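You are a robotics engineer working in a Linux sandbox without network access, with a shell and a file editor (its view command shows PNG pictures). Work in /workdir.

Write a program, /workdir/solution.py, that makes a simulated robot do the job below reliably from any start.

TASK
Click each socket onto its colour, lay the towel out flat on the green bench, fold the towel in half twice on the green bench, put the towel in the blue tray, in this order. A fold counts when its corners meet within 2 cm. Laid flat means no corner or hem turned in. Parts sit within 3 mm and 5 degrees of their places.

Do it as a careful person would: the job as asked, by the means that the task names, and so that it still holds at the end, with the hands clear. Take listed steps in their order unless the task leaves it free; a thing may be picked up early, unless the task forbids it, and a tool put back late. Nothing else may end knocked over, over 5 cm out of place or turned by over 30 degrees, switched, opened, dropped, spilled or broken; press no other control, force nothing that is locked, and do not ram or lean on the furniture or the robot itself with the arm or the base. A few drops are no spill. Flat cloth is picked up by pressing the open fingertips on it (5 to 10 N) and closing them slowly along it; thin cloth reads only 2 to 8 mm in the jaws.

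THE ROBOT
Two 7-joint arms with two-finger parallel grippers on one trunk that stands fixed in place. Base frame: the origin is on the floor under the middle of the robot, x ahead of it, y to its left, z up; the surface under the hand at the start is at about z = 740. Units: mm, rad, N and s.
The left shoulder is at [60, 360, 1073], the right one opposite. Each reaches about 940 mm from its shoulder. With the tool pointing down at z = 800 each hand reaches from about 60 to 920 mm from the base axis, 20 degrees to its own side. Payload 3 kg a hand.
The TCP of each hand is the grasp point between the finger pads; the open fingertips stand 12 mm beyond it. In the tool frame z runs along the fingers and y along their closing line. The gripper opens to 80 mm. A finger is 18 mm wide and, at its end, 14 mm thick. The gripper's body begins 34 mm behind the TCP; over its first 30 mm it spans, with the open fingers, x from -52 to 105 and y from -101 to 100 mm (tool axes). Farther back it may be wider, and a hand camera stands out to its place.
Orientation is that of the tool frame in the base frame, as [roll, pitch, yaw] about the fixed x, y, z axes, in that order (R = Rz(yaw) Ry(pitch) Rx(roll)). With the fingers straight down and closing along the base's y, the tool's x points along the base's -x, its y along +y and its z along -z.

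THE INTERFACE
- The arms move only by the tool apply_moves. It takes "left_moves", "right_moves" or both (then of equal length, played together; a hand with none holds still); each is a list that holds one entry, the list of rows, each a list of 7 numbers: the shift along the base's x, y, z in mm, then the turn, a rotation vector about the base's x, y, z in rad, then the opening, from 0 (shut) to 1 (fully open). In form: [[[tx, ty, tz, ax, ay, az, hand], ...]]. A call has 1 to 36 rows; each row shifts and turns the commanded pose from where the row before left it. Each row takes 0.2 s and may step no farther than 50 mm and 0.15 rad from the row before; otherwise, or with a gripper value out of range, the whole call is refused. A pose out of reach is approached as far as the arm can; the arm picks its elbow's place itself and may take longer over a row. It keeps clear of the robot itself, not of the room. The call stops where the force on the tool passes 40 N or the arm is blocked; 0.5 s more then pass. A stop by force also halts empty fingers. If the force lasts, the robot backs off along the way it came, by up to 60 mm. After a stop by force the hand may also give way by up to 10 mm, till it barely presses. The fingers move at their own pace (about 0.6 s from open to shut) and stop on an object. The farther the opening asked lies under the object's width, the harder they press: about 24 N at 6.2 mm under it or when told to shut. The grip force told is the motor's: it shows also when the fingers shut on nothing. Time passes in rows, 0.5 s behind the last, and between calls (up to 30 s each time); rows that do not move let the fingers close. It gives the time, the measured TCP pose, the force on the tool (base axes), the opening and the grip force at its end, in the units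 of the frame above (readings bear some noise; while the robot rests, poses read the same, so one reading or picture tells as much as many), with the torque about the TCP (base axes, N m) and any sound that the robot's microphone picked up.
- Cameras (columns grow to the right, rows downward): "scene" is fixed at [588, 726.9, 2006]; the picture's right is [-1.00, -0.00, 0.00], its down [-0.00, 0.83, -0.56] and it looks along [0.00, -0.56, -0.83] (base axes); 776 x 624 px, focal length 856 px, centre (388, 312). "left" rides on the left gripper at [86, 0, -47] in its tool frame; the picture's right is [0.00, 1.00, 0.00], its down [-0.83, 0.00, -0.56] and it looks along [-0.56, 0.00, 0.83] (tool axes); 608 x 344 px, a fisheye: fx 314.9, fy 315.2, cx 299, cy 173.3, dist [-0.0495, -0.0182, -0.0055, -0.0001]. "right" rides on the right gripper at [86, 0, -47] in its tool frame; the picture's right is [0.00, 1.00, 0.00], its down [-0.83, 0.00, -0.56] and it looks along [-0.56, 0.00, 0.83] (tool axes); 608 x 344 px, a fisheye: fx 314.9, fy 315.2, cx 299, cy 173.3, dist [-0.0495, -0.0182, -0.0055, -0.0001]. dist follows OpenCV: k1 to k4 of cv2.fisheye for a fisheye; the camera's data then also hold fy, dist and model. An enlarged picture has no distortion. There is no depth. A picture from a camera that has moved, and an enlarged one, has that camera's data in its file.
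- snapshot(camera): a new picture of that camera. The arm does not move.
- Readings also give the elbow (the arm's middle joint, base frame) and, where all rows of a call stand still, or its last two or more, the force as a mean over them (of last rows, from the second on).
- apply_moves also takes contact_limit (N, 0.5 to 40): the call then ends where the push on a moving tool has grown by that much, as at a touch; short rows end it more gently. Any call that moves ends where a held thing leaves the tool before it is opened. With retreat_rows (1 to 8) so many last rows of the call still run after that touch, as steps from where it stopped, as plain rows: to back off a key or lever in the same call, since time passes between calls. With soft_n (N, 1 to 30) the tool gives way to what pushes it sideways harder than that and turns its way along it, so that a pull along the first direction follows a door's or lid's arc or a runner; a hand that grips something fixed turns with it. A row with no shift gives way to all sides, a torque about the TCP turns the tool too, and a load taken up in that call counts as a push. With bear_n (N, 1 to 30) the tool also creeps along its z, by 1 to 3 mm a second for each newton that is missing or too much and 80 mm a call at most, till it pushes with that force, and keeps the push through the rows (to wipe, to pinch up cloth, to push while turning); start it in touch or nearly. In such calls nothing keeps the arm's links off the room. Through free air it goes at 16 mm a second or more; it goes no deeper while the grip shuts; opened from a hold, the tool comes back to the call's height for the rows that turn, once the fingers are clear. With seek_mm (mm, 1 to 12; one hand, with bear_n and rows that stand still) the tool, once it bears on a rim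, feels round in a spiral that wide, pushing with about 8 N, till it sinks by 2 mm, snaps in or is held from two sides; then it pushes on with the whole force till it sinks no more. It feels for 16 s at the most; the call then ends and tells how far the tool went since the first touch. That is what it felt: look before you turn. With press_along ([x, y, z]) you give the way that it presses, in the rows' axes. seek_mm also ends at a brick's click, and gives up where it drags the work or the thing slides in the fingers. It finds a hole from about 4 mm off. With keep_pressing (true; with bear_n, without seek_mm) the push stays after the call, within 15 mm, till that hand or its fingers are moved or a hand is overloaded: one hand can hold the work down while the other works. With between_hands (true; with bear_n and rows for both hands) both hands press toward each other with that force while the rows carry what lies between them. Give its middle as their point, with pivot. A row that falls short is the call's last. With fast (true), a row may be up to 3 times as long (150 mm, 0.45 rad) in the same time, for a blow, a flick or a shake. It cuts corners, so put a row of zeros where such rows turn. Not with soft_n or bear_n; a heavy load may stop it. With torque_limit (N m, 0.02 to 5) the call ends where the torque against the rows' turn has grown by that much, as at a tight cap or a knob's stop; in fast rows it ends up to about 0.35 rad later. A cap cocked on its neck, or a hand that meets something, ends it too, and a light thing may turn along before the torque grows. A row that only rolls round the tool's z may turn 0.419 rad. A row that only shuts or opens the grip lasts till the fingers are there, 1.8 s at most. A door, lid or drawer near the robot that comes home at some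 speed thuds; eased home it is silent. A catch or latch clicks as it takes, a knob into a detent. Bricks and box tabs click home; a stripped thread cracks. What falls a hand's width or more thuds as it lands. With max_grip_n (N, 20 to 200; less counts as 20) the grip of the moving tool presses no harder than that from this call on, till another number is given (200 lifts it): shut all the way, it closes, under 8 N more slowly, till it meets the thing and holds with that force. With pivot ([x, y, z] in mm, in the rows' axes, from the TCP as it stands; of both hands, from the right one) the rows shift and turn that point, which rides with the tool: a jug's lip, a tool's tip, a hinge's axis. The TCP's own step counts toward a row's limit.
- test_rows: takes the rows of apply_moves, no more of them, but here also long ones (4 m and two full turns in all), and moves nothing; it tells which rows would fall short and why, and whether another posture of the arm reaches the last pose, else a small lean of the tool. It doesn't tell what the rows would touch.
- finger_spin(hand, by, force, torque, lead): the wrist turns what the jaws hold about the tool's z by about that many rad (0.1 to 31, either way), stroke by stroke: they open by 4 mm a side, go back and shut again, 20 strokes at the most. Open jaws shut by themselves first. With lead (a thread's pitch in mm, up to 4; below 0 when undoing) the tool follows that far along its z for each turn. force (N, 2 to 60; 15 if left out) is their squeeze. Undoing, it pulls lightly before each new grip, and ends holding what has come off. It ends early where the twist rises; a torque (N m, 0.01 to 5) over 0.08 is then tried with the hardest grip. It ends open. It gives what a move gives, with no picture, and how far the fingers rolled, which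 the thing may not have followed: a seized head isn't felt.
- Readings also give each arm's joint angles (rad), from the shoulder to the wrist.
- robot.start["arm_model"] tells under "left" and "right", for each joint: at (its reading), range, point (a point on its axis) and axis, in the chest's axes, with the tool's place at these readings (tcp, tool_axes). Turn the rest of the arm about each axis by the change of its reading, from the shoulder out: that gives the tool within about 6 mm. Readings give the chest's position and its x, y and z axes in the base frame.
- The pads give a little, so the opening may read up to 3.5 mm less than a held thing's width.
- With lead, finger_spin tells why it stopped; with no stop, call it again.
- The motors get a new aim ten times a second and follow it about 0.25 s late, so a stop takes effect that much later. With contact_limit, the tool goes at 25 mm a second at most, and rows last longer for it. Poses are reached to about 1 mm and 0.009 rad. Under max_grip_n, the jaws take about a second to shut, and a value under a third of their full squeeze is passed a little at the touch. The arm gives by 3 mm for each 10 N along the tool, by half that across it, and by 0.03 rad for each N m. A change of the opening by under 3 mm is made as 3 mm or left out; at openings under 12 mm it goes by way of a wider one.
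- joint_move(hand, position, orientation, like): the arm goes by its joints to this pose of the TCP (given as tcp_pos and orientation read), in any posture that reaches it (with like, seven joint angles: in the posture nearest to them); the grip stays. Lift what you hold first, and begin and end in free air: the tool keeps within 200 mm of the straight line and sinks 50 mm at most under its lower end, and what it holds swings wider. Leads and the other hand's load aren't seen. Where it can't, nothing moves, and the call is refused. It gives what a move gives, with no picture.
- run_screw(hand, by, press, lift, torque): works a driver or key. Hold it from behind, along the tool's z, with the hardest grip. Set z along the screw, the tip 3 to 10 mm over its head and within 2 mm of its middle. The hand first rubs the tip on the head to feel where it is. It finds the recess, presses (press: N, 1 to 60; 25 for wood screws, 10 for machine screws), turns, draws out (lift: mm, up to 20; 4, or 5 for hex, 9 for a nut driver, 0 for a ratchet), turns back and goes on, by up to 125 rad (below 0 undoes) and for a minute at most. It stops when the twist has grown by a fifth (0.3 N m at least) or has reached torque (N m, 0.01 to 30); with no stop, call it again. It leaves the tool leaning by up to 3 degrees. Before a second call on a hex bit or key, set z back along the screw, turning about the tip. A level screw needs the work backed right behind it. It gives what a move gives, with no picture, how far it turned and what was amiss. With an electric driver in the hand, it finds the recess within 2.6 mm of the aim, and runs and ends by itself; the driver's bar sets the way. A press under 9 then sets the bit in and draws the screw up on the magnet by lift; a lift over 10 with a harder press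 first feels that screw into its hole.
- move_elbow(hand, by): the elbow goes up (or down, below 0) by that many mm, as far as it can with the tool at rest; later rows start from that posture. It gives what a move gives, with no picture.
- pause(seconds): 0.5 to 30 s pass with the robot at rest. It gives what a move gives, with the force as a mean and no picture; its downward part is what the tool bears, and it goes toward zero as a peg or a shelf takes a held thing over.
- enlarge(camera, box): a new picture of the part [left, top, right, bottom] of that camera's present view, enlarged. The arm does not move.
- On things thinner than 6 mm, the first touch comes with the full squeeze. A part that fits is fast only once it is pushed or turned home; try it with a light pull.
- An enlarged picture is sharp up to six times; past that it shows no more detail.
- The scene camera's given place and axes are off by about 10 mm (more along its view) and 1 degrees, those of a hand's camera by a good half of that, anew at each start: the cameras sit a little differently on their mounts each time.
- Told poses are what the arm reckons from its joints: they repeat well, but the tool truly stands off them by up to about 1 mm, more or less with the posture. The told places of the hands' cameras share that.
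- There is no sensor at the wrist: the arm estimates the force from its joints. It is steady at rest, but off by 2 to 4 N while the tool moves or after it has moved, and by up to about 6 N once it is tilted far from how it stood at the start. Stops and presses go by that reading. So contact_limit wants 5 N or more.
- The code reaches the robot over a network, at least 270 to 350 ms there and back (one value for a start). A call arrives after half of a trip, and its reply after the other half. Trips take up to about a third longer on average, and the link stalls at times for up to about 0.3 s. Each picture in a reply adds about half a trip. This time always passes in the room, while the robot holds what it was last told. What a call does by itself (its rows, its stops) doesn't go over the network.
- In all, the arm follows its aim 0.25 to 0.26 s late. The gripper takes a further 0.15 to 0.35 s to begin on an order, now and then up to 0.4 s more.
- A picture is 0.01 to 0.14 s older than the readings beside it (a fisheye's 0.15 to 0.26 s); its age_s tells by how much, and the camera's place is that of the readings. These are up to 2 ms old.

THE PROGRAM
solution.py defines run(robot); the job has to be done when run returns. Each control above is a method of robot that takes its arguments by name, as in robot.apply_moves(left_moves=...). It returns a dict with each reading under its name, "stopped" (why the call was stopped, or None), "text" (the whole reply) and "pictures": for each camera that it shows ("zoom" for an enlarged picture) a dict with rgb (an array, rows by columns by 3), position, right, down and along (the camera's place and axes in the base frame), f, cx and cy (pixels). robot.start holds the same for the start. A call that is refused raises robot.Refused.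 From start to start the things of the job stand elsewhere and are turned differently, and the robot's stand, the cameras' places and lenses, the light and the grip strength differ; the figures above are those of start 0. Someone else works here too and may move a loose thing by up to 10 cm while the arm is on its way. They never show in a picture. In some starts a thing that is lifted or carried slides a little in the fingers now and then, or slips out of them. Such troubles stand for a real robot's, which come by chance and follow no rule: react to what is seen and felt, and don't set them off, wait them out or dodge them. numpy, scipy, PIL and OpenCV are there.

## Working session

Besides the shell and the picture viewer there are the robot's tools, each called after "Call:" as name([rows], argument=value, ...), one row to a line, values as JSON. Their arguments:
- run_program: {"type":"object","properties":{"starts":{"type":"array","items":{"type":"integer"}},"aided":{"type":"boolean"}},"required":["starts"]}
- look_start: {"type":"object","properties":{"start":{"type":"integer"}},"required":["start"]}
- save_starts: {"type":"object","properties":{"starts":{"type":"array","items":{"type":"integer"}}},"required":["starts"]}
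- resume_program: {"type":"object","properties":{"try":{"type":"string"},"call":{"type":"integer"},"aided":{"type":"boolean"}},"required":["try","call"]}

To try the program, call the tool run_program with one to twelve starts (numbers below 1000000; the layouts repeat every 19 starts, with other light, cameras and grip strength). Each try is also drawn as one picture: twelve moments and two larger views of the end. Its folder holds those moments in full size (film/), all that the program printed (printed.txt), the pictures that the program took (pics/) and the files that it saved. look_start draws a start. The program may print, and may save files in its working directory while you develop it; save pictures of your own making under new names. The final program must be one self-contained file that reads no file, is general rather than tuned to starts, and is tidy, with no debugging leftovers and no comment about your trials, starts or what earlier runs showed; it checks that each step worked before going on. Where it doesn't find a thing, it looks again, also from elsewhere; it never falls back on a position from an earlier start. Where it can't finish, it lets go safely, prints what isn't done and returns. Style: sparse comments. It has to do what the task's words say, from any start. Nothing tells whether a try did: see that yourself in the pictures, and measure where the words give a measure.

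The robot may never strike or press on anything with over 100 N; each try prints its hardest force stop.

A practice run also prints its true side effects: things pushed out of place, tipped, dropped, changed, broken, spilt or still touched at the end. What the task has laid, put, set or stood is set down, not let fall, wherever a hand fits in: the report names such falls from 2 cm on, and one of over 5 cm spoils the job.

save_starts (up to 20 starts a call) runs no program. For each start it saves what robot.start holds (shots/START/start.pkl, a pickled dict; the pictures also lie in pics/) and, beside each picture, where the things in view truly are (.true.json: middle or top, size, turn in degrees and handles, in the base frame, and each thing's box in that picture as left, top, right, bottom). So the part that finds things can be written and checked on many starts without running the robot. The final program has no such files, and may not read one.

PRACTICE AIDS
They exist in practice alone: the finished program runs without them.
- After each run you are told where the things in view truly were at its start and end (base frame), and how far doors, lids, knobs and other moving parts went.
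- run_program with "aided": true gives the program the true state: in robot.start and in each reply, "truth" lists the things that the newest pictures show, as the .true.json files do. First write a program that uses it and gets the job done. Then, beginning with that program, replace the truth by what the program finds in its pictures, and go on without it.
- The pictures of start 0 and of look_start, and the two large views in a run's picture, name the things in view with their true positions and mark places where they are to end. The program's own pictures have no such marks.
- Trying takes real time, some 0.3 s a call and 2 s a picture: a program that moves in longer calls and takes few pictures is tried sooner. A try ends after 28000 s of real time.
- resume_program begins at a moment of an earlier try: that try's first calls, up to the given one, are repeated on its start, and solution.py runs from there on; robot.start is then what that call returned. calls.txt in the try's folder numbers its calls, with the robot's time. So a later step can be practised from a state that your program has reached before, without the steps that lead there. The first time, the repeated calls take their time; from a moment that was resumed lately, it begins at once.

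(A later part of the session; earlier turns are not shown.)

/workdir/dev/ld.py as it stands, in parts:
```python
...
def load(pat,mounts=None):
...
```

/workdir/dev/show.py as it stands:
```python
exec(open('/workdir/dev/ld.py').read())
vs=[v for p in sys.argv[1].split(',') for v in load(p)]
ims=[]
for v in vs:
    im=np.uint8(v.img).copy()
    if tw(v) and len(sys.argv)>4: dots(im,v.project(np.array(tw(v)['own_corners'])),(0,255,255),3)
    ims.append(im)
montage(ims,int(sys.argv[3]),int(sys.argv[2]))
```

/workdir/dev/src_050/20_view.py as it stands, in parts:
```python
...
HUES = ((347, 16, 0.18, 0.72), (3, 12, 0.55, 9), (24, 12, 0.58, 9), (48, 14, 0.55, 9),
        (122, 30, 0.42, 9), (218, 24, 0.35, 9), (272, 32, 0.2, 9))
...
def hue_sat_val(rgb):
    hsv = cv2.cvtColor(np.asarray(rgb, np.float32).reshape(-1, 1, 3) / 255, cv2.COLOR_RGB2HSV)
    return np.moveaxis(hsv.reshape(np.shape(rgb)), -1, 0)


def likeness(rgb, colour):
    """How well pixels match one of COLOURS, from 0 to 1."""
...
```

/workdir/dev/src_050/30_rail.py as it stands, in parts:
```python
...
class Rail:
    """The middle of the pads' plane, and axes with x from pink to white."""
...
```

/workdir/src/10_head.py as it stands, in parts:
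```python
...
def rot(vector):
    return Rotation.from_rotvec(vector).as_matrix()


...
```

```bash
cd /workdir; grep -v '^  #' runs/057_start383/log.txt | sed -n '150,400p' | grep -vE '^judge|^board|^track' | cut -c1-160 | head -60; echo ======; grep -v '^  #' runs/057_start416/log.txt | grep -vE '^judge.* 0\.[01][0-9]$|^board' | cut -c1-170 | head -150
```

```text
TROUBLE no way to take the orange socket
found orange [436.4,157.8,760.7] [-0.99,0.13,0.0] 0.44 False
TROUBLE no way to take the orange socket
found orange [436.3,157.7,760.7] [-0.99,0.13,0.0] 0.45 False
TROUBLE no way to take the orange socket
found orange [436.4,157.9,760.7] [-0.99,0.13,0.0] 0.45 False
TROUBLE no way to take the orange socket
found orange [436.2,157.8,760.7] [-0.99,0.13,0.0] 0.43 False
TROUBLE no way to take the orange socket
found orange [436.1,157.8,760.7] [-0.99,0.13,0.0] 0.45 False
TROUBLE no way to take the orange socket
found orange [436.4,157.6,760.7] [-0.99,0.13,0.0] 0.44 False
TROUBLE no way to take the orange socket
found orange [436.3,158.0,760.7] [-0.99,0.13,0.0] 0.45 False
TROUBLE no way to take the orange socket
found orange [436.1,157.7,760.7] [-0.99,0.13,0.0] 0.44 False
TROUBLE no way to take the orange socket
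found orange [436.2,157.7,760.7] [-0.99,0.13,0.0] 0.45 False
TROUBLE no way to take the orange socket
found orange [436.1,157.6,760.7] [-0.99,0.13,0.0] 0.44 False
TROUBLE a socket will not go on
found orange [436.2,157.9,760.7] [-0.99,0.13,0.0] 0.43 False
TROUBLE a socket will not go on
found orange [436.2,157.9,760.7] [-0.99,0.13,0.0] 0.45 False
TROUBLE a socket will not go on
found orange [436.0,157.6,760.7] [-0.99,0.13,0.0] 0.44 False
TROUBLE a socket will not go on
found orange [436.2,157.8,760.7] [-0.99,0.13,0.0] 0.44 False
TROUBLE a socket will not go on
found orange [436.2,157.9,760.7] [-0.99,0.13,0.0] 0.44 False
TROUBLE a socket will not go on
found orange [436.4,157.8,760.7] [-0.99,0.13,0.0] 0.44 False
SOCKETS FAILED sockets not clicked on: orange
bench 254.00 79.79
tray [505.0,-515.2] -4.00 0.95
wall 2.80
tray [557.0,-565.2] 0.00 0.93
STATE 0.19 open 0.21 z [1, 5, 1, 1] d [112, 117, 192, 112, 130, 222] [189.6,192.3,190.7,98.5] [1.0,35.6,9.1,10.8] [13.8,12.1,18.9,11.4] [15.0,7.2,0.5,19.2]
## by one right [367.1,-241.6] 0.90 3:1
pinched (2.80)
STATE 0.38 open 0.40 z [1, 1, 1, 1] d [320, 187, 291, 183, 134, 453] [437.7,155.2,399.5,148.9] [36.5,0.0,79.1,40.6] [29.9,65.9,61.6,31.2] [3.6,5.3,0.0,0.0]
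## spread 1 (([603.2,-5.5] 0.94 1:2) ([555.7,-331.7] 0.66 0:35))
pinched (2.80 3.20)
taut 257.31 (2.80 3.20)
STATE 0.91 open 0.90 z [1, 1, 1, 1] d [342, 345, 376, 300, 471, 491] [366.5,378.3,327.8,358.3] [22.9,5.6,4.8,5.6] [4.9,2.6,1.8,14.5] [20.2,2.5,0.9,22.3]
## spread -1 (([378.6,-33.4] 1.00 2:2) ([418.9,-403.3] 1.00 3:1))
pinched (2.50 2.50)
taut 220.20 (2.50 2.50)
STATE 0.98 open 0.96 z [1, 13, 1, 14] d [364, 372, 351, 371, 521, 510] [377.4,370.1,368.4,356.6] [1.3,9.5,4.7,4.9] [1.6,4.8,1.5,3.0] [4.0,18.0,1.5,16.1]
## spread -1 (([376.3,-17.8] 1.00 1:3) ([377.0,-378.4] 1.00 0:1))
pinched (2.50 2.50)
taut 206.71 (2.50 2.50)
STATE 0.99 open 0.98 z [1, 20, 1, 1] d [306, 313, 370, 374, 523, 430] [375.2,374.8,372.9,372.7] [53.5,1.5,4.0,7.8] [37.7,1.0,2.1,37.3] [0.0,3.22,0.88,1.08]
## spread -1 (([371.1,-7.9] 1.00 2:1) ([392.9,-376.9] 1.00 3:3))
pinched (2.50 2.50)
taut 222.21 (2.50 2.50)
STATE 0.98 open 0.96 z [1, 18, 1, 14] d [364, 367, 350, 371, 519, 507] [377.0,373.9,368.9,356.5] [2.0,12.6,7.6,5.8] [2.1,6.3,2.0,3.3] [2.1,20.2,2.3,17.2]
## spread -1 (([376.4,-23.2] 1.00 1:4) ([381.7,-383.4] 1.00 0:1))
pinched (2.80 2.50)
taut 210.11 (2.50 2.50)
======
VARIANT 60 56
spotted [503.0,258.0,766.0] 6.58
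rail [503.0,251.8,765.9] [0.1,-0.1,57.3] 3043 [-4.2,0.6,-7.6,0.1,-0.3,0.0] [-1.9,0.5,5.4,-0.8,0.2,0.8] 0.76
track [-0.31,-0.01,0.08] [0.0,-0.0,57.3] 1482 0.86
found pink [516.0,321.2,752.0] [0.0,0.0,1.0] 0.36 False
found red [485.7,24.9,747.9] [-1.0,0.06,0.0] 0.17 False
found orange [395.0,327.9,752.0] [0.0,0.0,1.0] 0.36 False
found yellow [387.8,386.4,752.0] [0.0,0.0,1.0] 0.45 False
found green [476.8,346.7,752.0] [0.0,0.0,1.0] 0.29 False
found blue [434.0,311.9,752.0] [0.0,0.0,1.0] 0.24 False
found purple [607.4,423.6,752.7] [0.29,0.96,0.0] 0.50 False
found white [346.5,394.2,752.0] [0.0,0.0,1.0] 0.53 False
found red [432.0,358.7,752.0] [0.0,0.0,1.0] 0.51 False
## white [346.5,394.2,774.0] [0.0,-0.0,0.0,-0.29] left True
close [0.25,-0.5,0.0] [0.0,0.0,1.0] 0.53
in hand [-0.3,0.0,22.2] [-0.8,-0.0,22.2] [0.0,0.0,-1.0] 0.43
track [0.7,-0.12,0.0] [0.0,-0.0,57.3] 93 0.86
touch at [0.0,-0.1,6.6]
pressed to [0.13,0.11,-0.19] {} True
track [-0.18,-0.05,0.0] [0.0,-0.0,57.3] 62 0.87
judge white 1.00 0.55
## blue [434.0,311.9,774.0] [0.0,-0.0,0.0,-1.04] left True
close [2.0,-1.25,0.0] [0.0,0.0,1.0] 0.41
in hand [-0.4,0.0,22.2] [0.7,0.0,22.7] [-0.03,-0.0,-1.0] 0.45
track [0.21,-0.08,0.0] [0.0,-0.0,57.3] 103 0.94
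touch at [-0.7,-0.1,9.0]
pressed to [-0.6,-0.1,9.0] {} False
pressed to [2.02,0.23,-2.1] {'seek_mm': 4.0} True
track [0.27,-0.02,0.0] [0.0,-0.0,57.3] 126 0.94
judge blue 0.50 0.57
## green [476.8,346.7,774.0] [0.0,-0.0,0.0,-0.29] left True
close [0.5,-0.25,0.0] [0.0,0.0,1.0] 0.54
in hand [0.7,0.0,22.5] [-0.3,0.0,22.0] [-0.0,0.0,-1.0] 0.47
track [-0.32,-0.11,0.0] [0.0,-0.0,57.3] 115 0.95
touch at [0.3,0.2,6.4]
pressed to [0.25,0.33,-0.41] {} True
track [0.23,-0.14,0.0] [0.0,-0.0,57.3] 131 0.95
judge green 0.50 0.56
## yellow [387.8,386.4,774.0] [0.0,-0.0,0.0,-0.29] left True
close [0.0,-0.5,0.0] [0.0,0.0,1.0] 0.53
in hand [0.1,0.0,22.3] [1.1,-0.0,21.3] [-0.0,-0.0,-1.0] 0.51
track [-0.22,0.14,0.0] [0.0,-0.0,57.3] 119 0.90
touch at [0.4,0.2,6.2]
pressed to [0.65,0.24,-0.61] {} True
track [0.18,-0.01,-0.0] [0.0,-0.0,57.3] 170 0.95
judge yellow 0.50 0.55
## orange [395.0,327.9,774.0] [0.0,-0.0,0.0,-0.29] left True
close [0.5,-0.25,0.0] [0.0,0.0,1.0] 0.52
in hand [0.1,0.0,22.0] [-0.8,-0.0,22.0] [-0.04,0.0,-1.0] 0.47
track [0.15,-0.21,0.01] [0.0,-0.0,57.3] 126 0.87
touch at [0.2,0.3,6.2]
pressed to [0.43,0.38,-0.42] {} True
track [0.0,0.05,0.0] [0.0,-0.0,57.3] 192 0.95
judge orange 0.50 0.55
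## red [432.0,358.7,774.0] [0.0,-0.0,0.0,-0.29] left True
close [1.0,0.75,0.0] [0.0,0.0,1.0] 0.51
in hand [0.4,-0.0,22.5] [1.9,-0.0,21.0] [-0.0,-0.0,-1.0] 0.46
track [-0.06,-0.18,0.0] [0.0,-0.0,57.3] 91 0.89
touch at [0.0,0.3,6.4]
pressed to [0.11,0.16,-2.42] {} True
track [-0.02,-0.06,0.0] [0.0,-0.0,57.3] 194 0.93
judge red 0.50 0.54
## pink [516.0,321.2,774.0] [0.0,-0.0,0.0,-0.29] left True
close [0.5,-5.0,0.0] [0.0,0.0,1.0] 0.00
TROUBLE the socket is not where it was
track [-0.41,0.58,-0.06] [-0.0,0.0,57.3] 973 0.89
straightened left [-0.89,-0.29,0.77,2.5,0.2,0.86,-1.84] [-0.16,-0.21,0.04,2.5,-0.04,0.84,-1.65] 2.98
judge red -0.50 0.60
judge orange 0.00 0.65
judge yellow -0.50 0.64
judge green 0.00 0.68
judge blue -0.50 0.68
judge white 0.00 0.61
found pink [575.5,329.8,752.0] [0.0,0.0,1.0] 0.48 False
found purple [607.0,423.5,752.7] [0.3,0.95,0.0] 0.53 False
## pink [575.5,329.8,774.0] [0.0,-0.0,0.0,-0.29] left True
close [0.0,0.5,0.0] [0.0,0.0,1.0] 0.22
in hand [0.4,0.0,21.7] [0.4,0.0,22.2] [-0.04,-0.0,-1.0] 0.18
track [-2.1,-0.02,0.0] [-0.0,0.0,57.3] 55 0.78
touch at [-0.6,0.5,8.7]
pressed to [-1.6,0.0,5.8] {} False
pressed to [-1.98,-0.01,0.14] {'seek_mm': 4.0} False
pressed to [-1.6,0.2,-4.2] {} False
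track [-0.77,0.27,-0.0] [-0.0,0.0,57.3] 15 0.40
in hand [0.4,0.0,21.7] [-2.1,-0.0,17.6] [0.3,-0.0,-0.95] 0.20
pressed at [-1.5,0.2,-4.1]
track [2.48,-0.08,-0.01] [0.0,0.0,57.3] 192 0.88
TROUBLE the socket is not on its stud
track [0.06,0.22,-0.01] [0.0,0.0,57.3] 927 0.87
judge red -0.50 0.61
judge orange 0.00 0.65
judge yellow -0.50 0.63
judge green -0.50 0.67
judge blue -0.50 0.69
judge white -0.50 0.61
found pink [341.4,269.5,740.0] [0.0,0.0,1.0] 0.07 False
found purple [607.3,423.7,752.7] [0.29,0.96,0.0] 0.53 False
found pink [0.0,0.0,0.0] [0.0,0.0,1.0] 0.00 False
found pink [616.9,448.0,740.0] [0.0,0.0,1.0] 0.06 False
found pink [0.0,0.0,0.0] [0.0,0.0,1.0] 0.00 False
found pink [562.9,-30.0,740.0] [0.0,0.0,1.0] 0.04 False
found pink [614.4,443.5,740.0] [0.0,0.0,1.0] 0.08 False
found pink [345.9,242.0,752.0] [0.0,0.0,1.0] 0.06 False
found pink [361.2,265.2,773.8] [-0.13,-0.99,0.0] 0.14 True
## purple [613.0,442.9,757.0] [-0.57,0.17,0.0,-1.86] left True
close [-1.5,-4.2,0.0] [0.32,0.95,0.0] 0.32
set down [0.4,0.0,-4.5]
stands [502.9,368.7,752.0] [0.0,0.0,1.0] 0.55
## purple [502.9,368.7,774.0] [0.0,-0.0,0.0,-0.29] left True
close [0.0,0.25,0.0] [0.0,0.0,1.0] 0.59
in hand [0.5,-0.0,21.4] [-0.5,0.0,22.4] [0.0,-0.01,-1.0] 0.44
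track [0.17,-0.47,-0.0] [0.0,0.0,57.3] 61 0.86
touch at [0.1,0.3,6.6]
pressed to [0.38,-0.04,0.26] {} True
track [0.24,-0.01,-0.0] [0.0,0.0,57.3] 64 0.89
judge purple 0.50 0.56
track [-0.14,-0.07,0.03] [-0.0,0.0,57.3] 849 0.91
straightened left [-1.36,-0.58,1.21,2.47,0.61,0.98,-2.14] [-0.16,-0.21,0.04,2.5,-0.05,0.84,-1.65] 2.71
judge red -0.50 0.60
judge orange 0.00 0.66
judge yellow 0.00 0.64
judge green 0.00 0.67
judge blue 0.00 0.69
judge purple 0.00 0.64
judge white 0.00 0.54
found pink [346.8,241.0,752.0] [0.0,0.0,1.0] 0.07 False
found pink [0.0,0.0,0.0] [0.0,0.0,1.0] 0.00 False
found pink [0.0,0.0,0.0] [0.0,0.0,1.0] 0.00 False
found pink [580.3,-31.0,740.0] [0.0,0.0,1.0] 0.05 False
found pink [503.8,55.0,740.0] [0.0,0.0,1.0] 0.08 False
found pink [0.0,0.0,0.0] [0.0,0.0,1.0] 0.00 False
found pink [360.3,240.5,752.0] [0.0,0.0,1.0] 0.03 False
found pink [361.7,265.8,773.9] [-0.07,-1.0,0.0] 0.12 True
track [0.21,0.0,0.03] [-0.0,-0.0,57.3] 840 0.91
straightened left [-1.52,-0.91,1.3,2.43,0.91,1.19,-2.35] [-0.07,-0.21,-0.04,2.5,-0.07,0.83,-1.63] 3.49
judge red 0.00 0.60
judge orange 0.00 0.67
judge yellow 0.00 0.66
judge green 0.00 0.68
judge blue 0.00 0.69
judge purple 0.00 0.65
judge white 0.00 0.54
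found pink [349.5,241.2,752.0] [0.0,0.0,1.0] 0.07 False
found pink [0.0,0.0,0.0] [0.0,0.0,1.0] 0.00 False
found pink [0.0,0.0,0.0] [0.0,0.0,1.0] 0.00 False
found pink [579.5,-28.8,740.0] [0.0,0.0,1.0] 0.05 False
found pink [0.0,0.0,0.0] [0.0,0.0,1.0] 0.00 False
found pink [0.0,0.0,0.0] [0.0,0.0,1.0] 0.00 False
found pink [360.5,241.7,752.0] [0.0,0.0,1.0] 0.04 False
found pink [361.7,264.7,773.9] [-0.12,-0.99,0.0] 0.13 True
```

```bash
cd /workdir; cat src/30_rail.py | head -60; cat src/40_sockets.py
```

```text
# ---------------------------------------------------------------- the rail

BOARD = BENCH + 12
PAD_LEVEL = BOARD + 14
STUDS = np.array([-143.0, -107, -70, -32, 8, 50, 94, 141])
STUD_HEIGHT = 9.3
PAD = np.array([13.4, 20.0])
RAIL = np.array([165.0, 25.0])


class Rail:
    """The middle of the pads' plane, and axes with x from pink to white."""

    def __init__(self, p, axes):
        self.p, self.axes = p, axes
        self.up = axes[:, 2]

    def moved(self, change):
        return Rail(self.p + change[:3], rot(change[3:6]) @ self.axes)

    def place(self, local):
        return self.p + np.asarray(local) @ self.axes.T

    def seat(self, colour):
        return self.place([STUDS[colour], 0, 0])

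    def outline(self, margin=0.0):
        return self.place(np.c_[SQUARE * (RAIL + margin), np.zeros(4)])[:, :2]

    def hull(self):
        return self.place(box_corners([*-RAIL, -13], [*RAIL, 1]))


def spot_rail(views, grid, headings):
    """The level rail that best matches the row of colours, and how many pads match."""
    maps, seen = 0, 0
    for view in views:
        rgb, free = view.flatten(grid, PAD_LEVEL)
        pads = [likeness(rgb, c) * free for c in range(8)]
        pads[7] *= ramp(rgb.min(2), 120, 170)
        maps, seen = maps + np.array(pads), seen + free
    maps = [blur(m / np.maximum(seen, 1), 7 / grid.cell) for m in maps]
    best = (-1, None, 0)
    for angle in headings:
        score = sum(cv2.warpAffine(m, np.c_[np.eye(2), -s * way(angle)[::-1] / grid.cell], grid.shape[::-1])
                    for m, s in zip(maps, STUDS))
        if score.max() > best[0]:
            best = (score.max(), grid.xy[np.unravel_index(score.argmax(), grid.shape)], angle)
    return Rail(at(best[1], PAD_LEVEL), rot([0, 0, best[2]])), best[0]


def rail_match(views, rails):
    """How well rails match the pictures, from 0 to 1: coloured pads on a black ground."""
    pads = [[s + x, y, 0] for s in STUDS for x, y in SQUARE * (PAD - 2.5)]
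    ground = [[s + x, y, 0] for s in STUDS for x, y in np.r_[SQUARE * (PAD + [2.5, -4]), SQUARE * (PAD + [-4, 2.5])]]
    points = np.array([rail.p for rail in rails])[:, None] + np.array(pads + ground) @ np.array([rail.axes.T for rail in rails])
    total = weight = 0
    for view in views:
        uv = view.project(points)
        rgb, free = view.sample(uv), view.sample(uv, view.free)
# ---------------------------------------------------------------- the sockets

LENGTH, BAND = 32.0, 20.0
LIKELY, CERTAIN = 0.22, 0.45
RADII = np.array([[7.9, 6.5, 4.4], [7.9, 7.4, 5.1], [8.7, 8.7, 6.2], [9.2, 9.1, 6.8],
                  [10.3, 10.3, 7.4], [11.4, 11.5, 8.7], [12.7, 12.8, 9.7], [14.8, 14.4, 11.2]])


class Socket:
    """A socket by the middle of its coloured end (foot) and the way from there to its chrome end."""

    def __init__(self, colour, foot, axis, score=0.0):
        self.colour, self.foot, self.axis, self.score = colour, foot, axis, score
        self.radius = RADII[colour, 0]
        self.middle = foot + axis * LENGTH / 2
        self.stands = axis[2] > 0.7

    def hull(self, margin=0.0):
        frame = frame_along(self.axis)
        rim = [frame[:, :2] @ way(a) * (self.radius + margin) for a in np.arange(12) * np.pi / 6]
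        return np.array([self.foot + r + self.axis * h for r in rim for h in (-margin, LENGTH + margin)])


def socket_model(colour, from_top):
    """Edge points, their tangents and points of the colour; x is toward the viewer, z along the socket."""
    band, top, bore = RADII[colour]
    front, whole = np.linspace(-1.3, 1.3, 9), np.arange(16) * np.pi / 8
    arcs = [(band, 0, front), (top, BAND, front), (top, LENGTH, whole), (bore, LENGTH, whole)]
    if not from_top:
        arcs = [(top, LENGTH - 0.5, front), (band, BAND, front), (band, 0, whole), (4.2, 0, whole)]
    arcs.append((band, 9.5, front[2:7]))
    points = [[*r * way(a), h] for r, h, angles in arcs for a in angles]
    tangents = [[*across(way(a)), 0] for _, _, angles in arcs for a in angles]
    for h in np.linspace(2, LENGTH - 2, 8):
        points += [[0.7, side * (band if h < BAND else top), h] for side in (-1, 1)]
        tangents += [[0, 0, 1]] * 2
    paint = [[*band * way(a), h] for a in (-0.9, -0.3, 0.3, 0.9) for h in (3, 7, 11, 15)]
    chrome = [[*top * way(a), h] for a in (-0.7, 0, 0.7) for h in (25, 29)]
    return np.array(points), np.array(tangents, float), np.array(paint + chrome)


def socket_scores(views, colour, feet, axes, sharpness):
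    """How well sockets at these poses match the pictures' edges and colours, from 0 to about 1."""
    models = [np.array(part) for part in zip(socket_model(colour, False), socket_model(colour, True))]
    edges = edge_weight = tint = tint_weight = 0
    for view in views:
        if not view.sees(feet[::7] + axes[::7] * LENGTH / 2).any():
            continue
        to_camera = view.p - feet - axes * LENGTH / 2
        height = (to_camera * axes).sum(1)
        toward = unit(to_camera - height[:, None] * axes)
        frames = np.stack([toward, np.cross(axes, toward), axes], 1)
        points, tangents, faces = (m[(height > 0).astype(int)] @ frames for m in models)
        scale = view.scale(feet[0])
        uv = view.project(points + feet[:, None])
        du, dv = np.moveaxis(view.project(points + feet[:, None] + 0.1 * tangents) - uv, -1, 0) / (0.1 * scale)
        length = np.hypot(du, dv) + 1e-6
        field = view.sample(uv, view.edge_field(sharpness * scale))
        edges += ((field[..., 0] * (dv * dv - du * du) - field[..., 1] * 2 * du * dv) / length).sum(1)
        edge_weight += (view.sample(uv, view.free) * length).sum(1)
        uv = view.project(faces + feet[:, None])
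        side_on = (unit(to_camera) * toward).sum(1, keepdims=True)
        weight = view.sample(uv, view.free) * ramp(side_on, 0.1, 0.4)
        rgb = view.sample(uv)
        like, contrast = likeness(rgb, colour) * weight, 0.5
        if COLOURS[colour] == "white":
            shade = rgb.sum(2) / (np.median(rgb[:, :16].sum(2), axis=1, keepdims=True) + 1)
            like, contrast = like * ramp(np.abs(shade - 1), 0.4, 0.2), 0.5 * (axes[:, 2] < 0.5)
        tint += like[:, :16].mean(1) - contrast * like[:, 16:].mean(1)
        tint_weight += weight[:, :16].mean(1)
    if np.isscalar(edges):
        return np.zeros(len(feet))
    return edges / (edge_weight + 10) * (0.3 + 0.7 * ramp((tint + 0.05) / (tint_weight + 0.1), 0, 0.8))


def best_socket(views, colour, middles, axes, sharpness):
    """The best of all pairs of these middles and axes."""
    middles, axes = np.repeat(middles, len(axes), 0), np.tile(axes, (len(middles), 1))
    feet = middles - axes * LENGTH / 2
    scores = socket_scores(views, colour, feet, axes, sharpness)
    k = scores.argmax()
    return Socket(colour, feet[k], axes[k], scores[k])


def refine_socket(views, socket, reach=3.0):
    for span, step, turn in ((reach, 1.0, 0.1), (1.0, 0.25, 0.03)):
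        axes = [socket.axis] if socket.stands else [rot(UP * a * turn) @ socket.axis for a in range(-3, 4)]
        socket = best_socket(views, socket.colour, socket.middle + lattice(span, step), np.array(axes), 0.2 + 0.4 * step)
    return socket


def socket_near(views, colour, xy, grounds):
    """The best socket round a place, on one of these levels: standing, lying or upside down."""
    level = np.array([at(way(a), 0) for a in np.arange(24) * np.pi / 12])
    found = []
    for height, axes, step, enough in ((LENGTH / 2, UP[None], 2.0, CERTAIN), (RADII[colour, 0], level, 3.0, LIKELY + 0.08),
                                       (LENGTH / 2, -UP[None], 2.0, 0)):
        for ground in grounds:
            rough = best_socket(views, colour, at(xy, ground + height) + lattice(15, step), axes, 0.5 * step)
            found.append(refine_socket(views, rough) if rough.score > 0.08 else rough)
        if max(s.score for s in found) > enough:
            break
    return max(found, key=lambda s: s.score)


def socket_hints(views, grid, colour):
    """Maps that peak where a socket of this colour may be."""
    tint = rings = seen = 0
    radius = RADII[colour, 1:, None] / grid.cell
    angles = np.arange(24) * np.pi / 12
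    for view in views:
        rgb, free = view.flatten(grid, BOARD + 6)
        like = likeness(rgb, colour) * free
        if COLOURS[colour] == "white":
            like *= rgb.min(2) / 255
        elif COLOURS[colour] != "green":
            large = cv2.morphologyEx(np.uint8(blur(like, 2) > 0.3), cv2.MORPH_OPEN, disc((RADII[colour, 0] + 8) / grid.cell))
            like *= 1 - cv2.dilate(large, disc(25 / grid.cell))
        tint += cv2.morphologyEx(blur(like, 5 / grid.cell), cv2.MORPH_TOPHAT, np.ones((int(50 / grid.cell),) * 2))
        seen += free
        if COLOURS[colour] == "white":
            rgb, free = view.flatten(grid, BOARD + LENGTH)
            field = blur(edge_ways(rgb), 0.8) * free[..., None]
            for r in radius:
                for a in angles:
                    rings += cv2.warpAffine(field @ way(2 * a), np.c_[np.eye(2), r * way(a)], grid.shape[::-1])
    seen = blur(seen, 3) + 0.5
    return [tint / seen] + ([] if np.isscalar(rings) else [rings / seen])
```

```bash
cd /workdir; grep -n -A32 '^## pink \[575' runs/057_start416/log.txt | cut -c1-230; tail -30 runs/057_start416/printed.txt | cut -c1-300
```

```text
274:## pink [575.5,329.8,774.0] [0.0,-0.0,0.0,-0.29] left True
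275-  #186 t=301 12  (l [575.5,329.2,818.7] (-1 0 0) 45.90 0)  
276-  #187 v058_handle left
277-close [0.0,0.5,0.0] [0.0,0.0,1.0] 0.22
278-  #188 t=303 1  (l [575.4,330.9,803.0] (-1 0 0) 30.00 0)  
279-  #189 t=305 6 {'contact_limit': 9} (l [575.9,329.8,773.6] (-1 1 1) 25.90 0)  
280-  #190 t=307 3  (l [575.7,329.8,773.7] (-1 0 2) 15.50 26)  
281-  #191 t=309 4  (l [575.7,330.2,847.5] (-1 0 1) 15.50 25)  
282-  #192 t=311 7  (l [360.7,256.8,814.6] (-2 -1 0) 15.50 26)  
283-  #193 v059_in_hand left
284-in hand [0.4,0.0,21.7] [0.4,0.0,22.2] [-0.04,-0.0,-1.0] 0.18
285-  #194 v060_find_stud left
286-track [-2.1,-0.02,0.0] [-0.0,0.0,57.3] 55 0.78
287-  #195 t=314 2  (l [359.0,258.1,802.8] (-1 1 1) 15.50 27)  
288-  #196 t=315 1  (l [358.2,257.7,801.8] (-1 0 0) 15.50 26)  
289-  #197 t=316 8 {'contact_limit': 7} (l [358.0,258.1,796.4] (0 -1 1) 15.50 26) stopped in row 4 (left hand): the force on the tool changed by as much as was asked; the commanded pose now lies on the row's line, as far along as 
290-touch at [-0.6,0.5,8.7]
291-  #198 t=318 4 {'bear_n': 14, 'press_along': [1.0369643288457569e-06, -5.076350309896095e-06, -0.9999999999865777]} (l [357.0,257.6,793.5] (-7 1 11) 15.50 26)  
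292-pressed to [-1.6,0.0,5.8] {} False
293-  #199 t=322 2 {'bear_n': 27.0, 'press_along': [1.0369643288457569e-06, -5.076350309896095e-06, -0.9999999999865777], 'seek_mm': 4.0} (l [356.6,257.6,787.8] (-1 0 2) 15.50 26) stopped in row 2 (left hand): it sank and bears ag
294-pressed to [-1.98,-0.01,0.14] {'seek_mm': 4.0} False
295-  #200 t=323 4 {'bear_n': 27.0, 'press_along': [1.0369643288457569e-06, -5.076350309896095e-06, -0.9999999999865777]} (l [357.0,257.8,783.5] (-6 3 23) 15.50 26)  
296-pressed to [-1.6,0.2,-4.2] {} False
297-  #201 t=325 2  (l [357.1,257.8,783.6] (-4 2 12) 15.50 27)  
298-  #202 v061_find_stud left
299-track [-0.77,0.27,-0.0] [-0.0,0.0,57.3] 15 0.40
300-  #203 v062_in_hand left
301-in hand [0.4,0.0,21.7] [-2.1,-0.0,17.6] [0.3,-0.0,-0.95] 0.20
302-pressed at [-1.5,0.2,-4.1]
303-  #204 t=328 1  (l [357.0,257.5,784.3] (-2 1 2) 27.80 0)  
304-  #205 t=330 3  (l [357.0,258.1,824.8] (-1 0 1) 27.80 0)  
305-  #206 t=331 1  (l [357.1,258.2,824.7] (-1 0 1) 59.60 0)  
306-  #207 v063_check_seat left
```

```bash
cd /workdir; python3 dev/show.py '057_start416/v058*,057_start416/v059*,057_start416/v060*,057_start416/v061*,057_start416/v062*,057_start416/v063*' 480 3; grep -n -i 'pink\|rail' runs/057_start416/printed.txt | head; ls runs/057_start416/*.txt; head -c 1500 runs/057_start416/printed.txt
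```

```text
runs/057_start416/calls.txt
runs/057_start416/log.txt
runs/057_start416/printed.txt
```

View /workdir/dev/v.png

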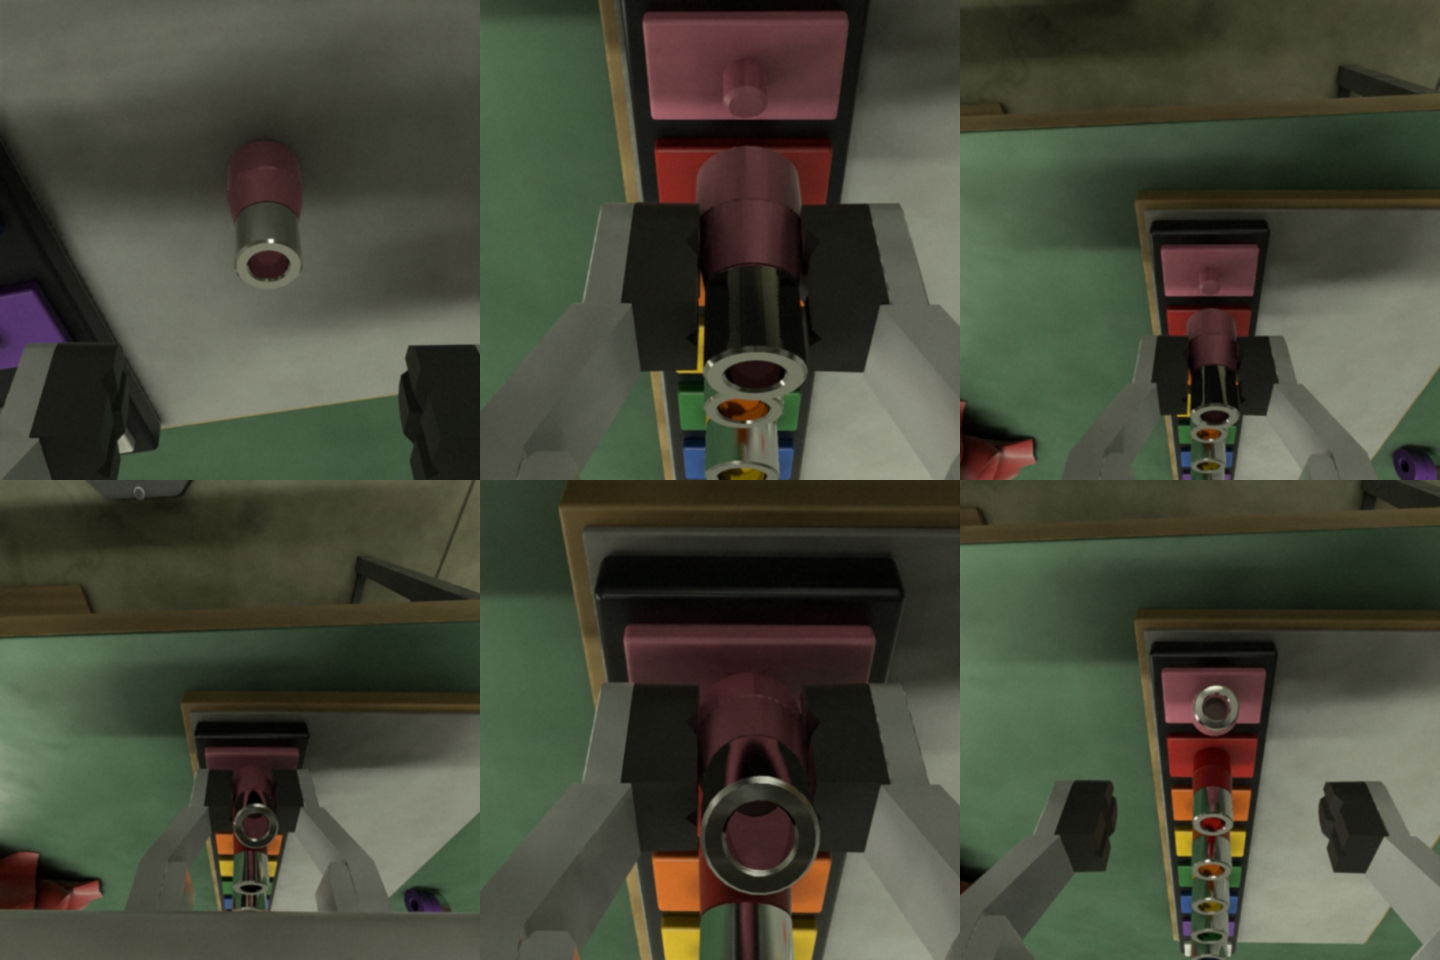

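```bash
cd /workdir; sed -n 60,157p src/30_rail.py; sed -n 1,168p src/20_view.py | grep -n -A28 'def likeness'; cat dev/ld.py
```

```text
        rgb, free = view.sample(uv), view.sample(uv, view.free)
        like = np.concatenate([likeness(rgb[:, 4 * c:4 * c + 4], c) * ramp(rgb[:, 4 * c:4 * c + 4].max(2), 30, 130 if c == 7 else 45)
                               for c in range(8)] + [ramp(rgb[:, 32:].max(2), 75, 45)], 1)
        total, weight = total + like * free, weight + free
    return np.sqrt(total[:, :32].sum(1) / (weight[:, :32].sum(1) + 1) * total[:, 32:].sum(1) / (weight[:, 32:].sum(1) + 1))


def match_rail(views, rail, reach, may_tilt):
    """The best match among rails shifted by up to reach; if they may tilt, they also turn, roll and sink."""
    def best(changes):
        rails = [rail.moved(np.array(change, float)) for change in changes]
        return rails[(rail_match(views, rails) - 0.001 * np.linalg.norm(np.array(changes)[:, :3], axis=1)).argmax()]

    for _ in range(3 if may_tilt else 1):
        rail = best([[*shift, 0, 0, turn] for shift in lattice(reach, reach / 5)
                     for turn in (np.arange(-3, 4) * reach / 800 if may_tilt else [0])])
        if may_tilt:
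            level = turn_between(rail.up, UP)
            tilts = [np.zeros(3)] + [level + roll * rail.axes[:, 0] for roll in (0, 0.17, -0.17, 0.3, -0.3)]
            rail = best([[*(shift + z * UP), *tilt] for shift in lattice(2, 2) for z in (0, -3, 3, -7, -12, 12) for tilt in tilts])
        reach = max(reach / 2, 5)
    return rail


def pad_edges():
    """Points on the pads' edges, each with its outward normal."""
    sides = [(n * PAD + t * across(n) * PAD, n) for n in np.array([[1, 0], [0, 1], [-1, 0], [0, -1]])
             for t in np.linspace(-0.85, 0.85, 10)]
    return (np.array([[s + p[0], p[1], 0] for s in STUDS for p, _ in sides]),
            np.array([[n[0], n[1], 0.0] for _ in STUDS for _, n in sides]))


def match_pad_edges(view, rail, reach):
    """Model points with the pixels and normals of the pad edges found within reach (mm) of them."""
    local, outward = pad_edges()
    points, outward = rail.place(local), outward @ rail.axes.T
    step = min(0.25, reach / 6)
    steps = np.arange(-reach - 3 * step, reach + 3.1 * step, step)
    along = np.cross(rail.up, outward)
    uv = view.project(points[:, None, None] + steps[:, None, None] * outward[:, None, None]
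                      + np.array([-0.8, 0, 0.8])[:, None] * along[:, None, None])
    rgb = view.sample(uv).mean(2)
    vivid = 2 * rgb.max(2) - rgb.min(2)
    fall = blur(vivid[:, :-4] - vivid[:, 4:], 0.01) / step
    top = fall.max(1, keepdims=True)
    near = np.abs(np.arange(fall.shape[1]) - fall.argmax(1)[:, None]) <= 3
    weight = np.maximum(fall - 0.5 * top, 0) * near + 1e-9
    offset = (weight * steps[2:-2]).sum(1) / weight.sum(1)
    good = (top[:, 0] > 50) & (np.abs(offset) < reach) & (view.sample(uv, view.free).min((1, 2)) > 0.99)
    found = points + offset[:, None] * outward
    pixel = view.project(found)
    tangent = unit(view.project(found + along) - pixel)
    return local[good], pixel[good], np.stack([-tangent[:, 1], tangent[:, 0]], 1)[good]


def match_pad_middles(view, rail):
    grid = Grid(rail.p - 200, rail.p + 200, 2.0)
    seen, _ = spot_rail([view], grid, heading(rail.axes[:, 0]) + np.radians(np.arange(-4, 5)))
    local = np.array([[s, 0, 0] for s in STUDS if view.sees(seen.place([s, 0, 0])) > 0.9] * 2).reshape(-1, 3)
    return local, view.project(seen.place(local)), np.repeat(np.eye(2), len(local) // 2, 0)


def solve_rail(views, matches, rail, slack, prior, mounts=None):
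    """Moves the rail, and the cameras' mounts if given, till the matched points fit; also gives the misfits in mm."""
    cameras = sorted({view.camera for view in views}) if mounts else []

    def misfits(x):
        moved = rail.moved(x)
        for view in views if mounts else ():
            view.set_mount(x[6 + 6 * cameras.index(view.camera):][:6])
        parts = [((view.project(moved.place(local)) - uv) * normal).sum(1) / view.scale(rail.p)
                 for view, (local, uv, normal) in zip(views, matches)]
        drift = np.r_[moved.p - prior[0].p, rotvec(moved.axes @ prior[0].axes.T)] / prior[1]
        loose = x[6:] / np.tile([6, 6, 6, 0.012, 0.012, 0.012], len(cameras))
        return np.concatenate(parts), np.r_[drift, loose]

    def cost(x):
        data, rest = misfits(x)
        return np.r_[np.sign(data) * np.sqrt(np.log1p((data / slack) ** 2)), rest]

    x = np.concatenate([np.zeros(6)] + [mounts[c] for c in cameras])
    x = least_squares(cost, x, x_scale=np.tile([1, 1, 1, 0.005, 0.005, 0.005], len(x) // 6), max_nfev=15).x
    for k, camera in enumerate(cameras):
        mounts[camera] = x[6 + 6 * k:][:6]
    return rail.moved(x), misfits(x)[0]


def fit_rail(views, rail, spread, reaches, mounts=None):
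    """The rail fitted to its pads' edges, and the number of edge points that agree with it."""
    prior = (rail, np.array(spread))
    if mounts:
        rail, _ = solve_rail(views, [match_pad_middles(v, rail) for v in views], rail, 2.0, prior, mounts)
    for reach in reaches:
        matches = [match_pad_edges(view, rail, reach) for view in views]
        rail, misfit = solve_rail(views, matches, rail, max(reach / 3, 0.4), prior, mounts)
    return rail, int((np.abs(misfit) < 0.5).sum())


17:def likeness(rgb, colour):
18-    """How well pixels match one of COLOURS, from 0 to 1."""
19-    hue, sat, val = hue_sat_val(rgb)
20-    if COLOURS[colour] == "white":
21-        return ramp(sat, 0.3, 0.2) * ramp(val, 0.15, 0.3)
22-    middle, spread, palest, deepest = HUES[colour]
23-    off = np.abs((hue - middle + 180) % 360 - 180)
24-    return (ramp(off, spread, spread / 2) * ramp(sat, palest - 0.06, palest + 0.06)
25-            * ramp(sat, deepest + 0.06, deepest - 0.06) * ramp(val, 0.05, 0.1))
26-
27-
28-def blur(image, sigma):
29-    return cv2.GaussianBlur(np.asarray(image, np.float32), (0, 0), sigma)
30-
31-
32-def disc(radius):
33-    return cv2.getStructuringElement(cv2.MORPH_ELLIPSE, (2 * int(radius) + 1,) * 2)
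34-
35-
36-def lattice(reach, step):
37-    line = np.arange(-reach, reach + step / 2, step)
38-    return np.stack(np.meshgrid(line, line, [0.0]), -1).reshape(-1, 3)
39-
40-
41-def camera_pose(picture):
42-    return np.array(picture["position"], float), np.column_stack([picture["right"], picture["down"], picture["along"]])
43-
44-
45-class View:
import pickle,glob,os,sys,time
for f in sorted(glob.glob('/workdir/src/[0-9]*.py')): exec(compile(open(f).read(),f,'exec'))
def note(*a): print(*a)
np.set_printoptions(precision=2,suppress=True,linewidth=170)
def load(pat,mounts=None):
    out=[]
    for f in sorted(glob.glob('/workdir/runs/'+pat+'.pkl')):
        d=pickle.load(open(f,'rb'))
        if isinstance(d,dict):
            pic=d['pic']; pic['rgb']=cv2.imdecode(pic['rgb'],1); v=View(pic,d['camera'],mounts[d['camera']] if mounts else d['mount']); v.truth=d['truth']; v.now=d['now']
            v.free=np.unpackbits(d['free'])[:v.free.size].reshape(v.free.shape).astype(np.float32)
        else:
            pic,tr=d[:2]; cam='right' if ('R' in os.path.basename(f)) else 'left'
            v=View(pic,cam,mounts[cam] if mounts else np.zeros(6)); v.truth=tr
        v.name=f; out.append(v)
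    return out
def montage(ims,cols,size,out='/workdir/dev/v.png'):
    ims=[cv2.resize(np.uint8(np.clip(i,0,255)),None,fx=size/max(i.shape[:2]),fy=size/max(i.shape[:2]),interpolation=cv2.INTER_AREA) for i in ims]
    H=max(i.shape[0] for i in ims); W=max(i.shape[1] for i in ims)
    M=np.zeros((-(-len(ims)//cols)*H,cols*W,3),np.uint8)
    for k,im in enumerate(ims): M[k//cols*H:k//cols*H+im.shape[0],k%cols*W:k%cols*W+im.shape[1]]=im if im.ndim==3 else im[...,None]
    cv2.imwrite(out,M[:,:,::-1])
def dots(im,uv,col=(0,255,255),r=1):
    for p in np.clip(np.reshape(uv,(-1,2)),-999,9999): cv2.circle(im,(int(p[0]*16),int(p[1]*16)),int(r*16),col,-1,cv2.LINE_AA,4)
    return im
def surveys(run):
    vs=[v for v in load(run+'/v*_listcomp')+load(run+'/v*_views_round')]
    vs.sort(key=lambda v:v.name); out=[]; i=0
    num=lambda v:int(os.path.basename(v.name)[1:4])
    while i+3<len(vs):
        if [v.camera for v in vs[i:i+4]]==['left','right']*2 and num(vs[i+3])-num(vs[i])==3 and min(v.now[v.camera+'_tcp_pos'][2] for v in vs[i:i+4])>1000: out.append(vs[i:i+4]); i+=4
        else: i+=1
    return out
def tw(v):
    t=[t for t in (v.truth or []) if t['name']=='towel']; return t[0] if t else None
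def mid_of(vs):
    return np.mean([(v.p+v.axes[:,2]*(BENCH-v.p[2])/v.axes[2,2])[:2] for v in vs],0)
def towel_of(vs):
    T=Towel(vs,mid_of(vs)); T.views=vs; return T
def draw(T,k=0,r=260,marks=True,centre=None,text=None):
    im=np.uint8(T.maps[k][0]).copy(); g=T.grid
    if marks:
        dots(im,g.pixel(T.outline[::6]),(255,255,255),0.7)
        for t in T.tips(): dots(im,g.pixel(t.xy),(255,255,0),2.5)
        if tw(T.views[-1]):
            for n,c in enumerate(tw(T.views[-1])['own_corners']):
                u=g.pixel(np.array(c)); cv2.circle(im,(int(u[0]),int(u[1])),7,(0,255,255),1)
    u=np.clip(g.pixel((T.outline.min(0)+T.outline.max(0))/2 if centre is None else centre).astype(int),r,800-r)
    im=im[u[1]-r:u[1]+r,u[0]-r:u[0]+r][::-1,::-1].copy()
    if text: cv2.putText(im,text,(4,22),0,0.75,(255,255,255),2,cv2.LINE_AA)
    return im
```

```bash
cd /workdir; cat > dev/a1.py <<'E'
exec(open('/workdir/dev/ld.py').read())
vs=load('057_start416/v058*')+load('057_start416/v059*')+load('057_start416/v060*')
print([ (t['name'],t.get('middle') or t.get('top'),t.get('turn')) for t in vs[2].truth])
v=vs[0]
for xy in ((265,175),(250,190),(280,165)):
    s=v.img.shape[0]/480; px=v.img[int(xy[1]*s),int(xy[0]*s)]; print(px,hue_sat_val(px[None]),likeness(px[None],0))
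print(HUES)
v=vs[2]
rail=Rail(np.array([503.0,251.8+0.3,766]),rot([0,0,0.0]))
E
python3 dev/a1.py; grep -n 'rail' runs/057_start416/log.txt | head -3; grep -n "^track" runs/057_start416/log.txt | head -22
```

```text
[('socket rail', None, None), ('banded socket', None, None), ('banded socket', None, None), ('banded socket', None, None), ('banded socket', None, None), ('banded socket', None, None), ('banded socket', None, None), ('banded socket', None, None), ('banded socket', None, None), ('towel', None, None), ('green bench', [720.0, -10.0, 740.0], None), ('towel tray', [560.0, -373.0, 744.0], None), ('socket board', None, None), ('blue tray', None, None)]
[75.71 44.34 44.64] [[359.42]
 [  0.41]
 [  0.3 ]] [0.45]
[73.6  44.85 44.65] [[0.42]
 [0.39]
 [0.29]] [0.32]
[53.84 32.05 31.56] [[1.31]
 [0.41]
 [0.21]] [0.21]
((347, 16, 0.18, 0.72), (3, 12, 0.55, 9), (24, 12, 0.58, 9), (48, 14, 0.55, 9), (122, 30, 0.42, 9), (218, 24, 0.35, 9), (272, 32, 0.2, 9))
3:  #2 v001_find_rail left
4:  #3 v002_find_rail right
37:rail [503.0,251.8,765.9] [0.1,-0.1,57.3] 3043 [-4.2,0.6,-7.6,0.1,-0.3,0.0] [-1.9,0.5,5.4,-0.8,0.2,0.8] 0.76
47:track [-0.31,-0.01,0.08] [0.0,-0.0,57.3] 1482 0.86
85:track [0.7,-0.12,0.0] [0.0,-0.0,57.3] 93 0.86
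98:track [-0.18,-0.05,0.0] [0.0,-0.0,57.3] 62 0.87
113:track [0.21,-0.08,0.0] [0.0,-0.0,57.3] 103 0.94
129:track [0.27,-0.02,0.0] [0.0,-0.0,57.3] 126 0.94
144:track [-0.32,-0.11,0.0] [0.0,-0.0,57.3] 115 0.95
157:track [0.23,-0.14,0.0] [0.0,-0.0,57.3] 131 0.95
172:track [-0.22,0.14,0.0] [0.0,-0.0,57.3] 119 0.90
183:track [0.18,-0.01,-0.0] [0.0,-0.0,57.3] 170 0.95
198:track [0.15,-0.21,0.01] [0.0,-0.0,57.3] 126 0.87
209:track [0.0,0.05,0.0] [0.0,-0.0,57.3] 192 0.95
224:track [-0.06,-0.18,0.0] [0.0,-0.0,57.3] 91 0.89
238:track [-0.02,-0.06,0.0] [0.0,-0.0,57.3] 194 0.93
259:track [-0.41,0.58,-0.06] [-0.0,0.0,57.3] 973 0.89
286:track [-2.1,-0.02,0.0] [-0.0,0.0,57.3] 55 0.78
299:track [-0.77,0.27,-0.0] [-0.0,0.0,57.3] 15 0.40
307:track [2.48,-0.08,-0.01] [0.0,0.0,57.3] 192 0.88
323:track [0.06,0.22,-0.01] [0.0,0.0,57.3] 927 0.87
423:track [0.17,-0.47,-0.0] [0.0,0.0,57.3] 61 0.86
433:track [0.24,-0.01,-0.0] [0.0,0.0,57.3] 64 0.89
444:track [-0.14,-0.07,0.03] [-0.0,0.0,57.3] 849 0.91
518:track [0.21,0.0,0.03] [-0.0,-0.0,57.3] 840 0.91
```

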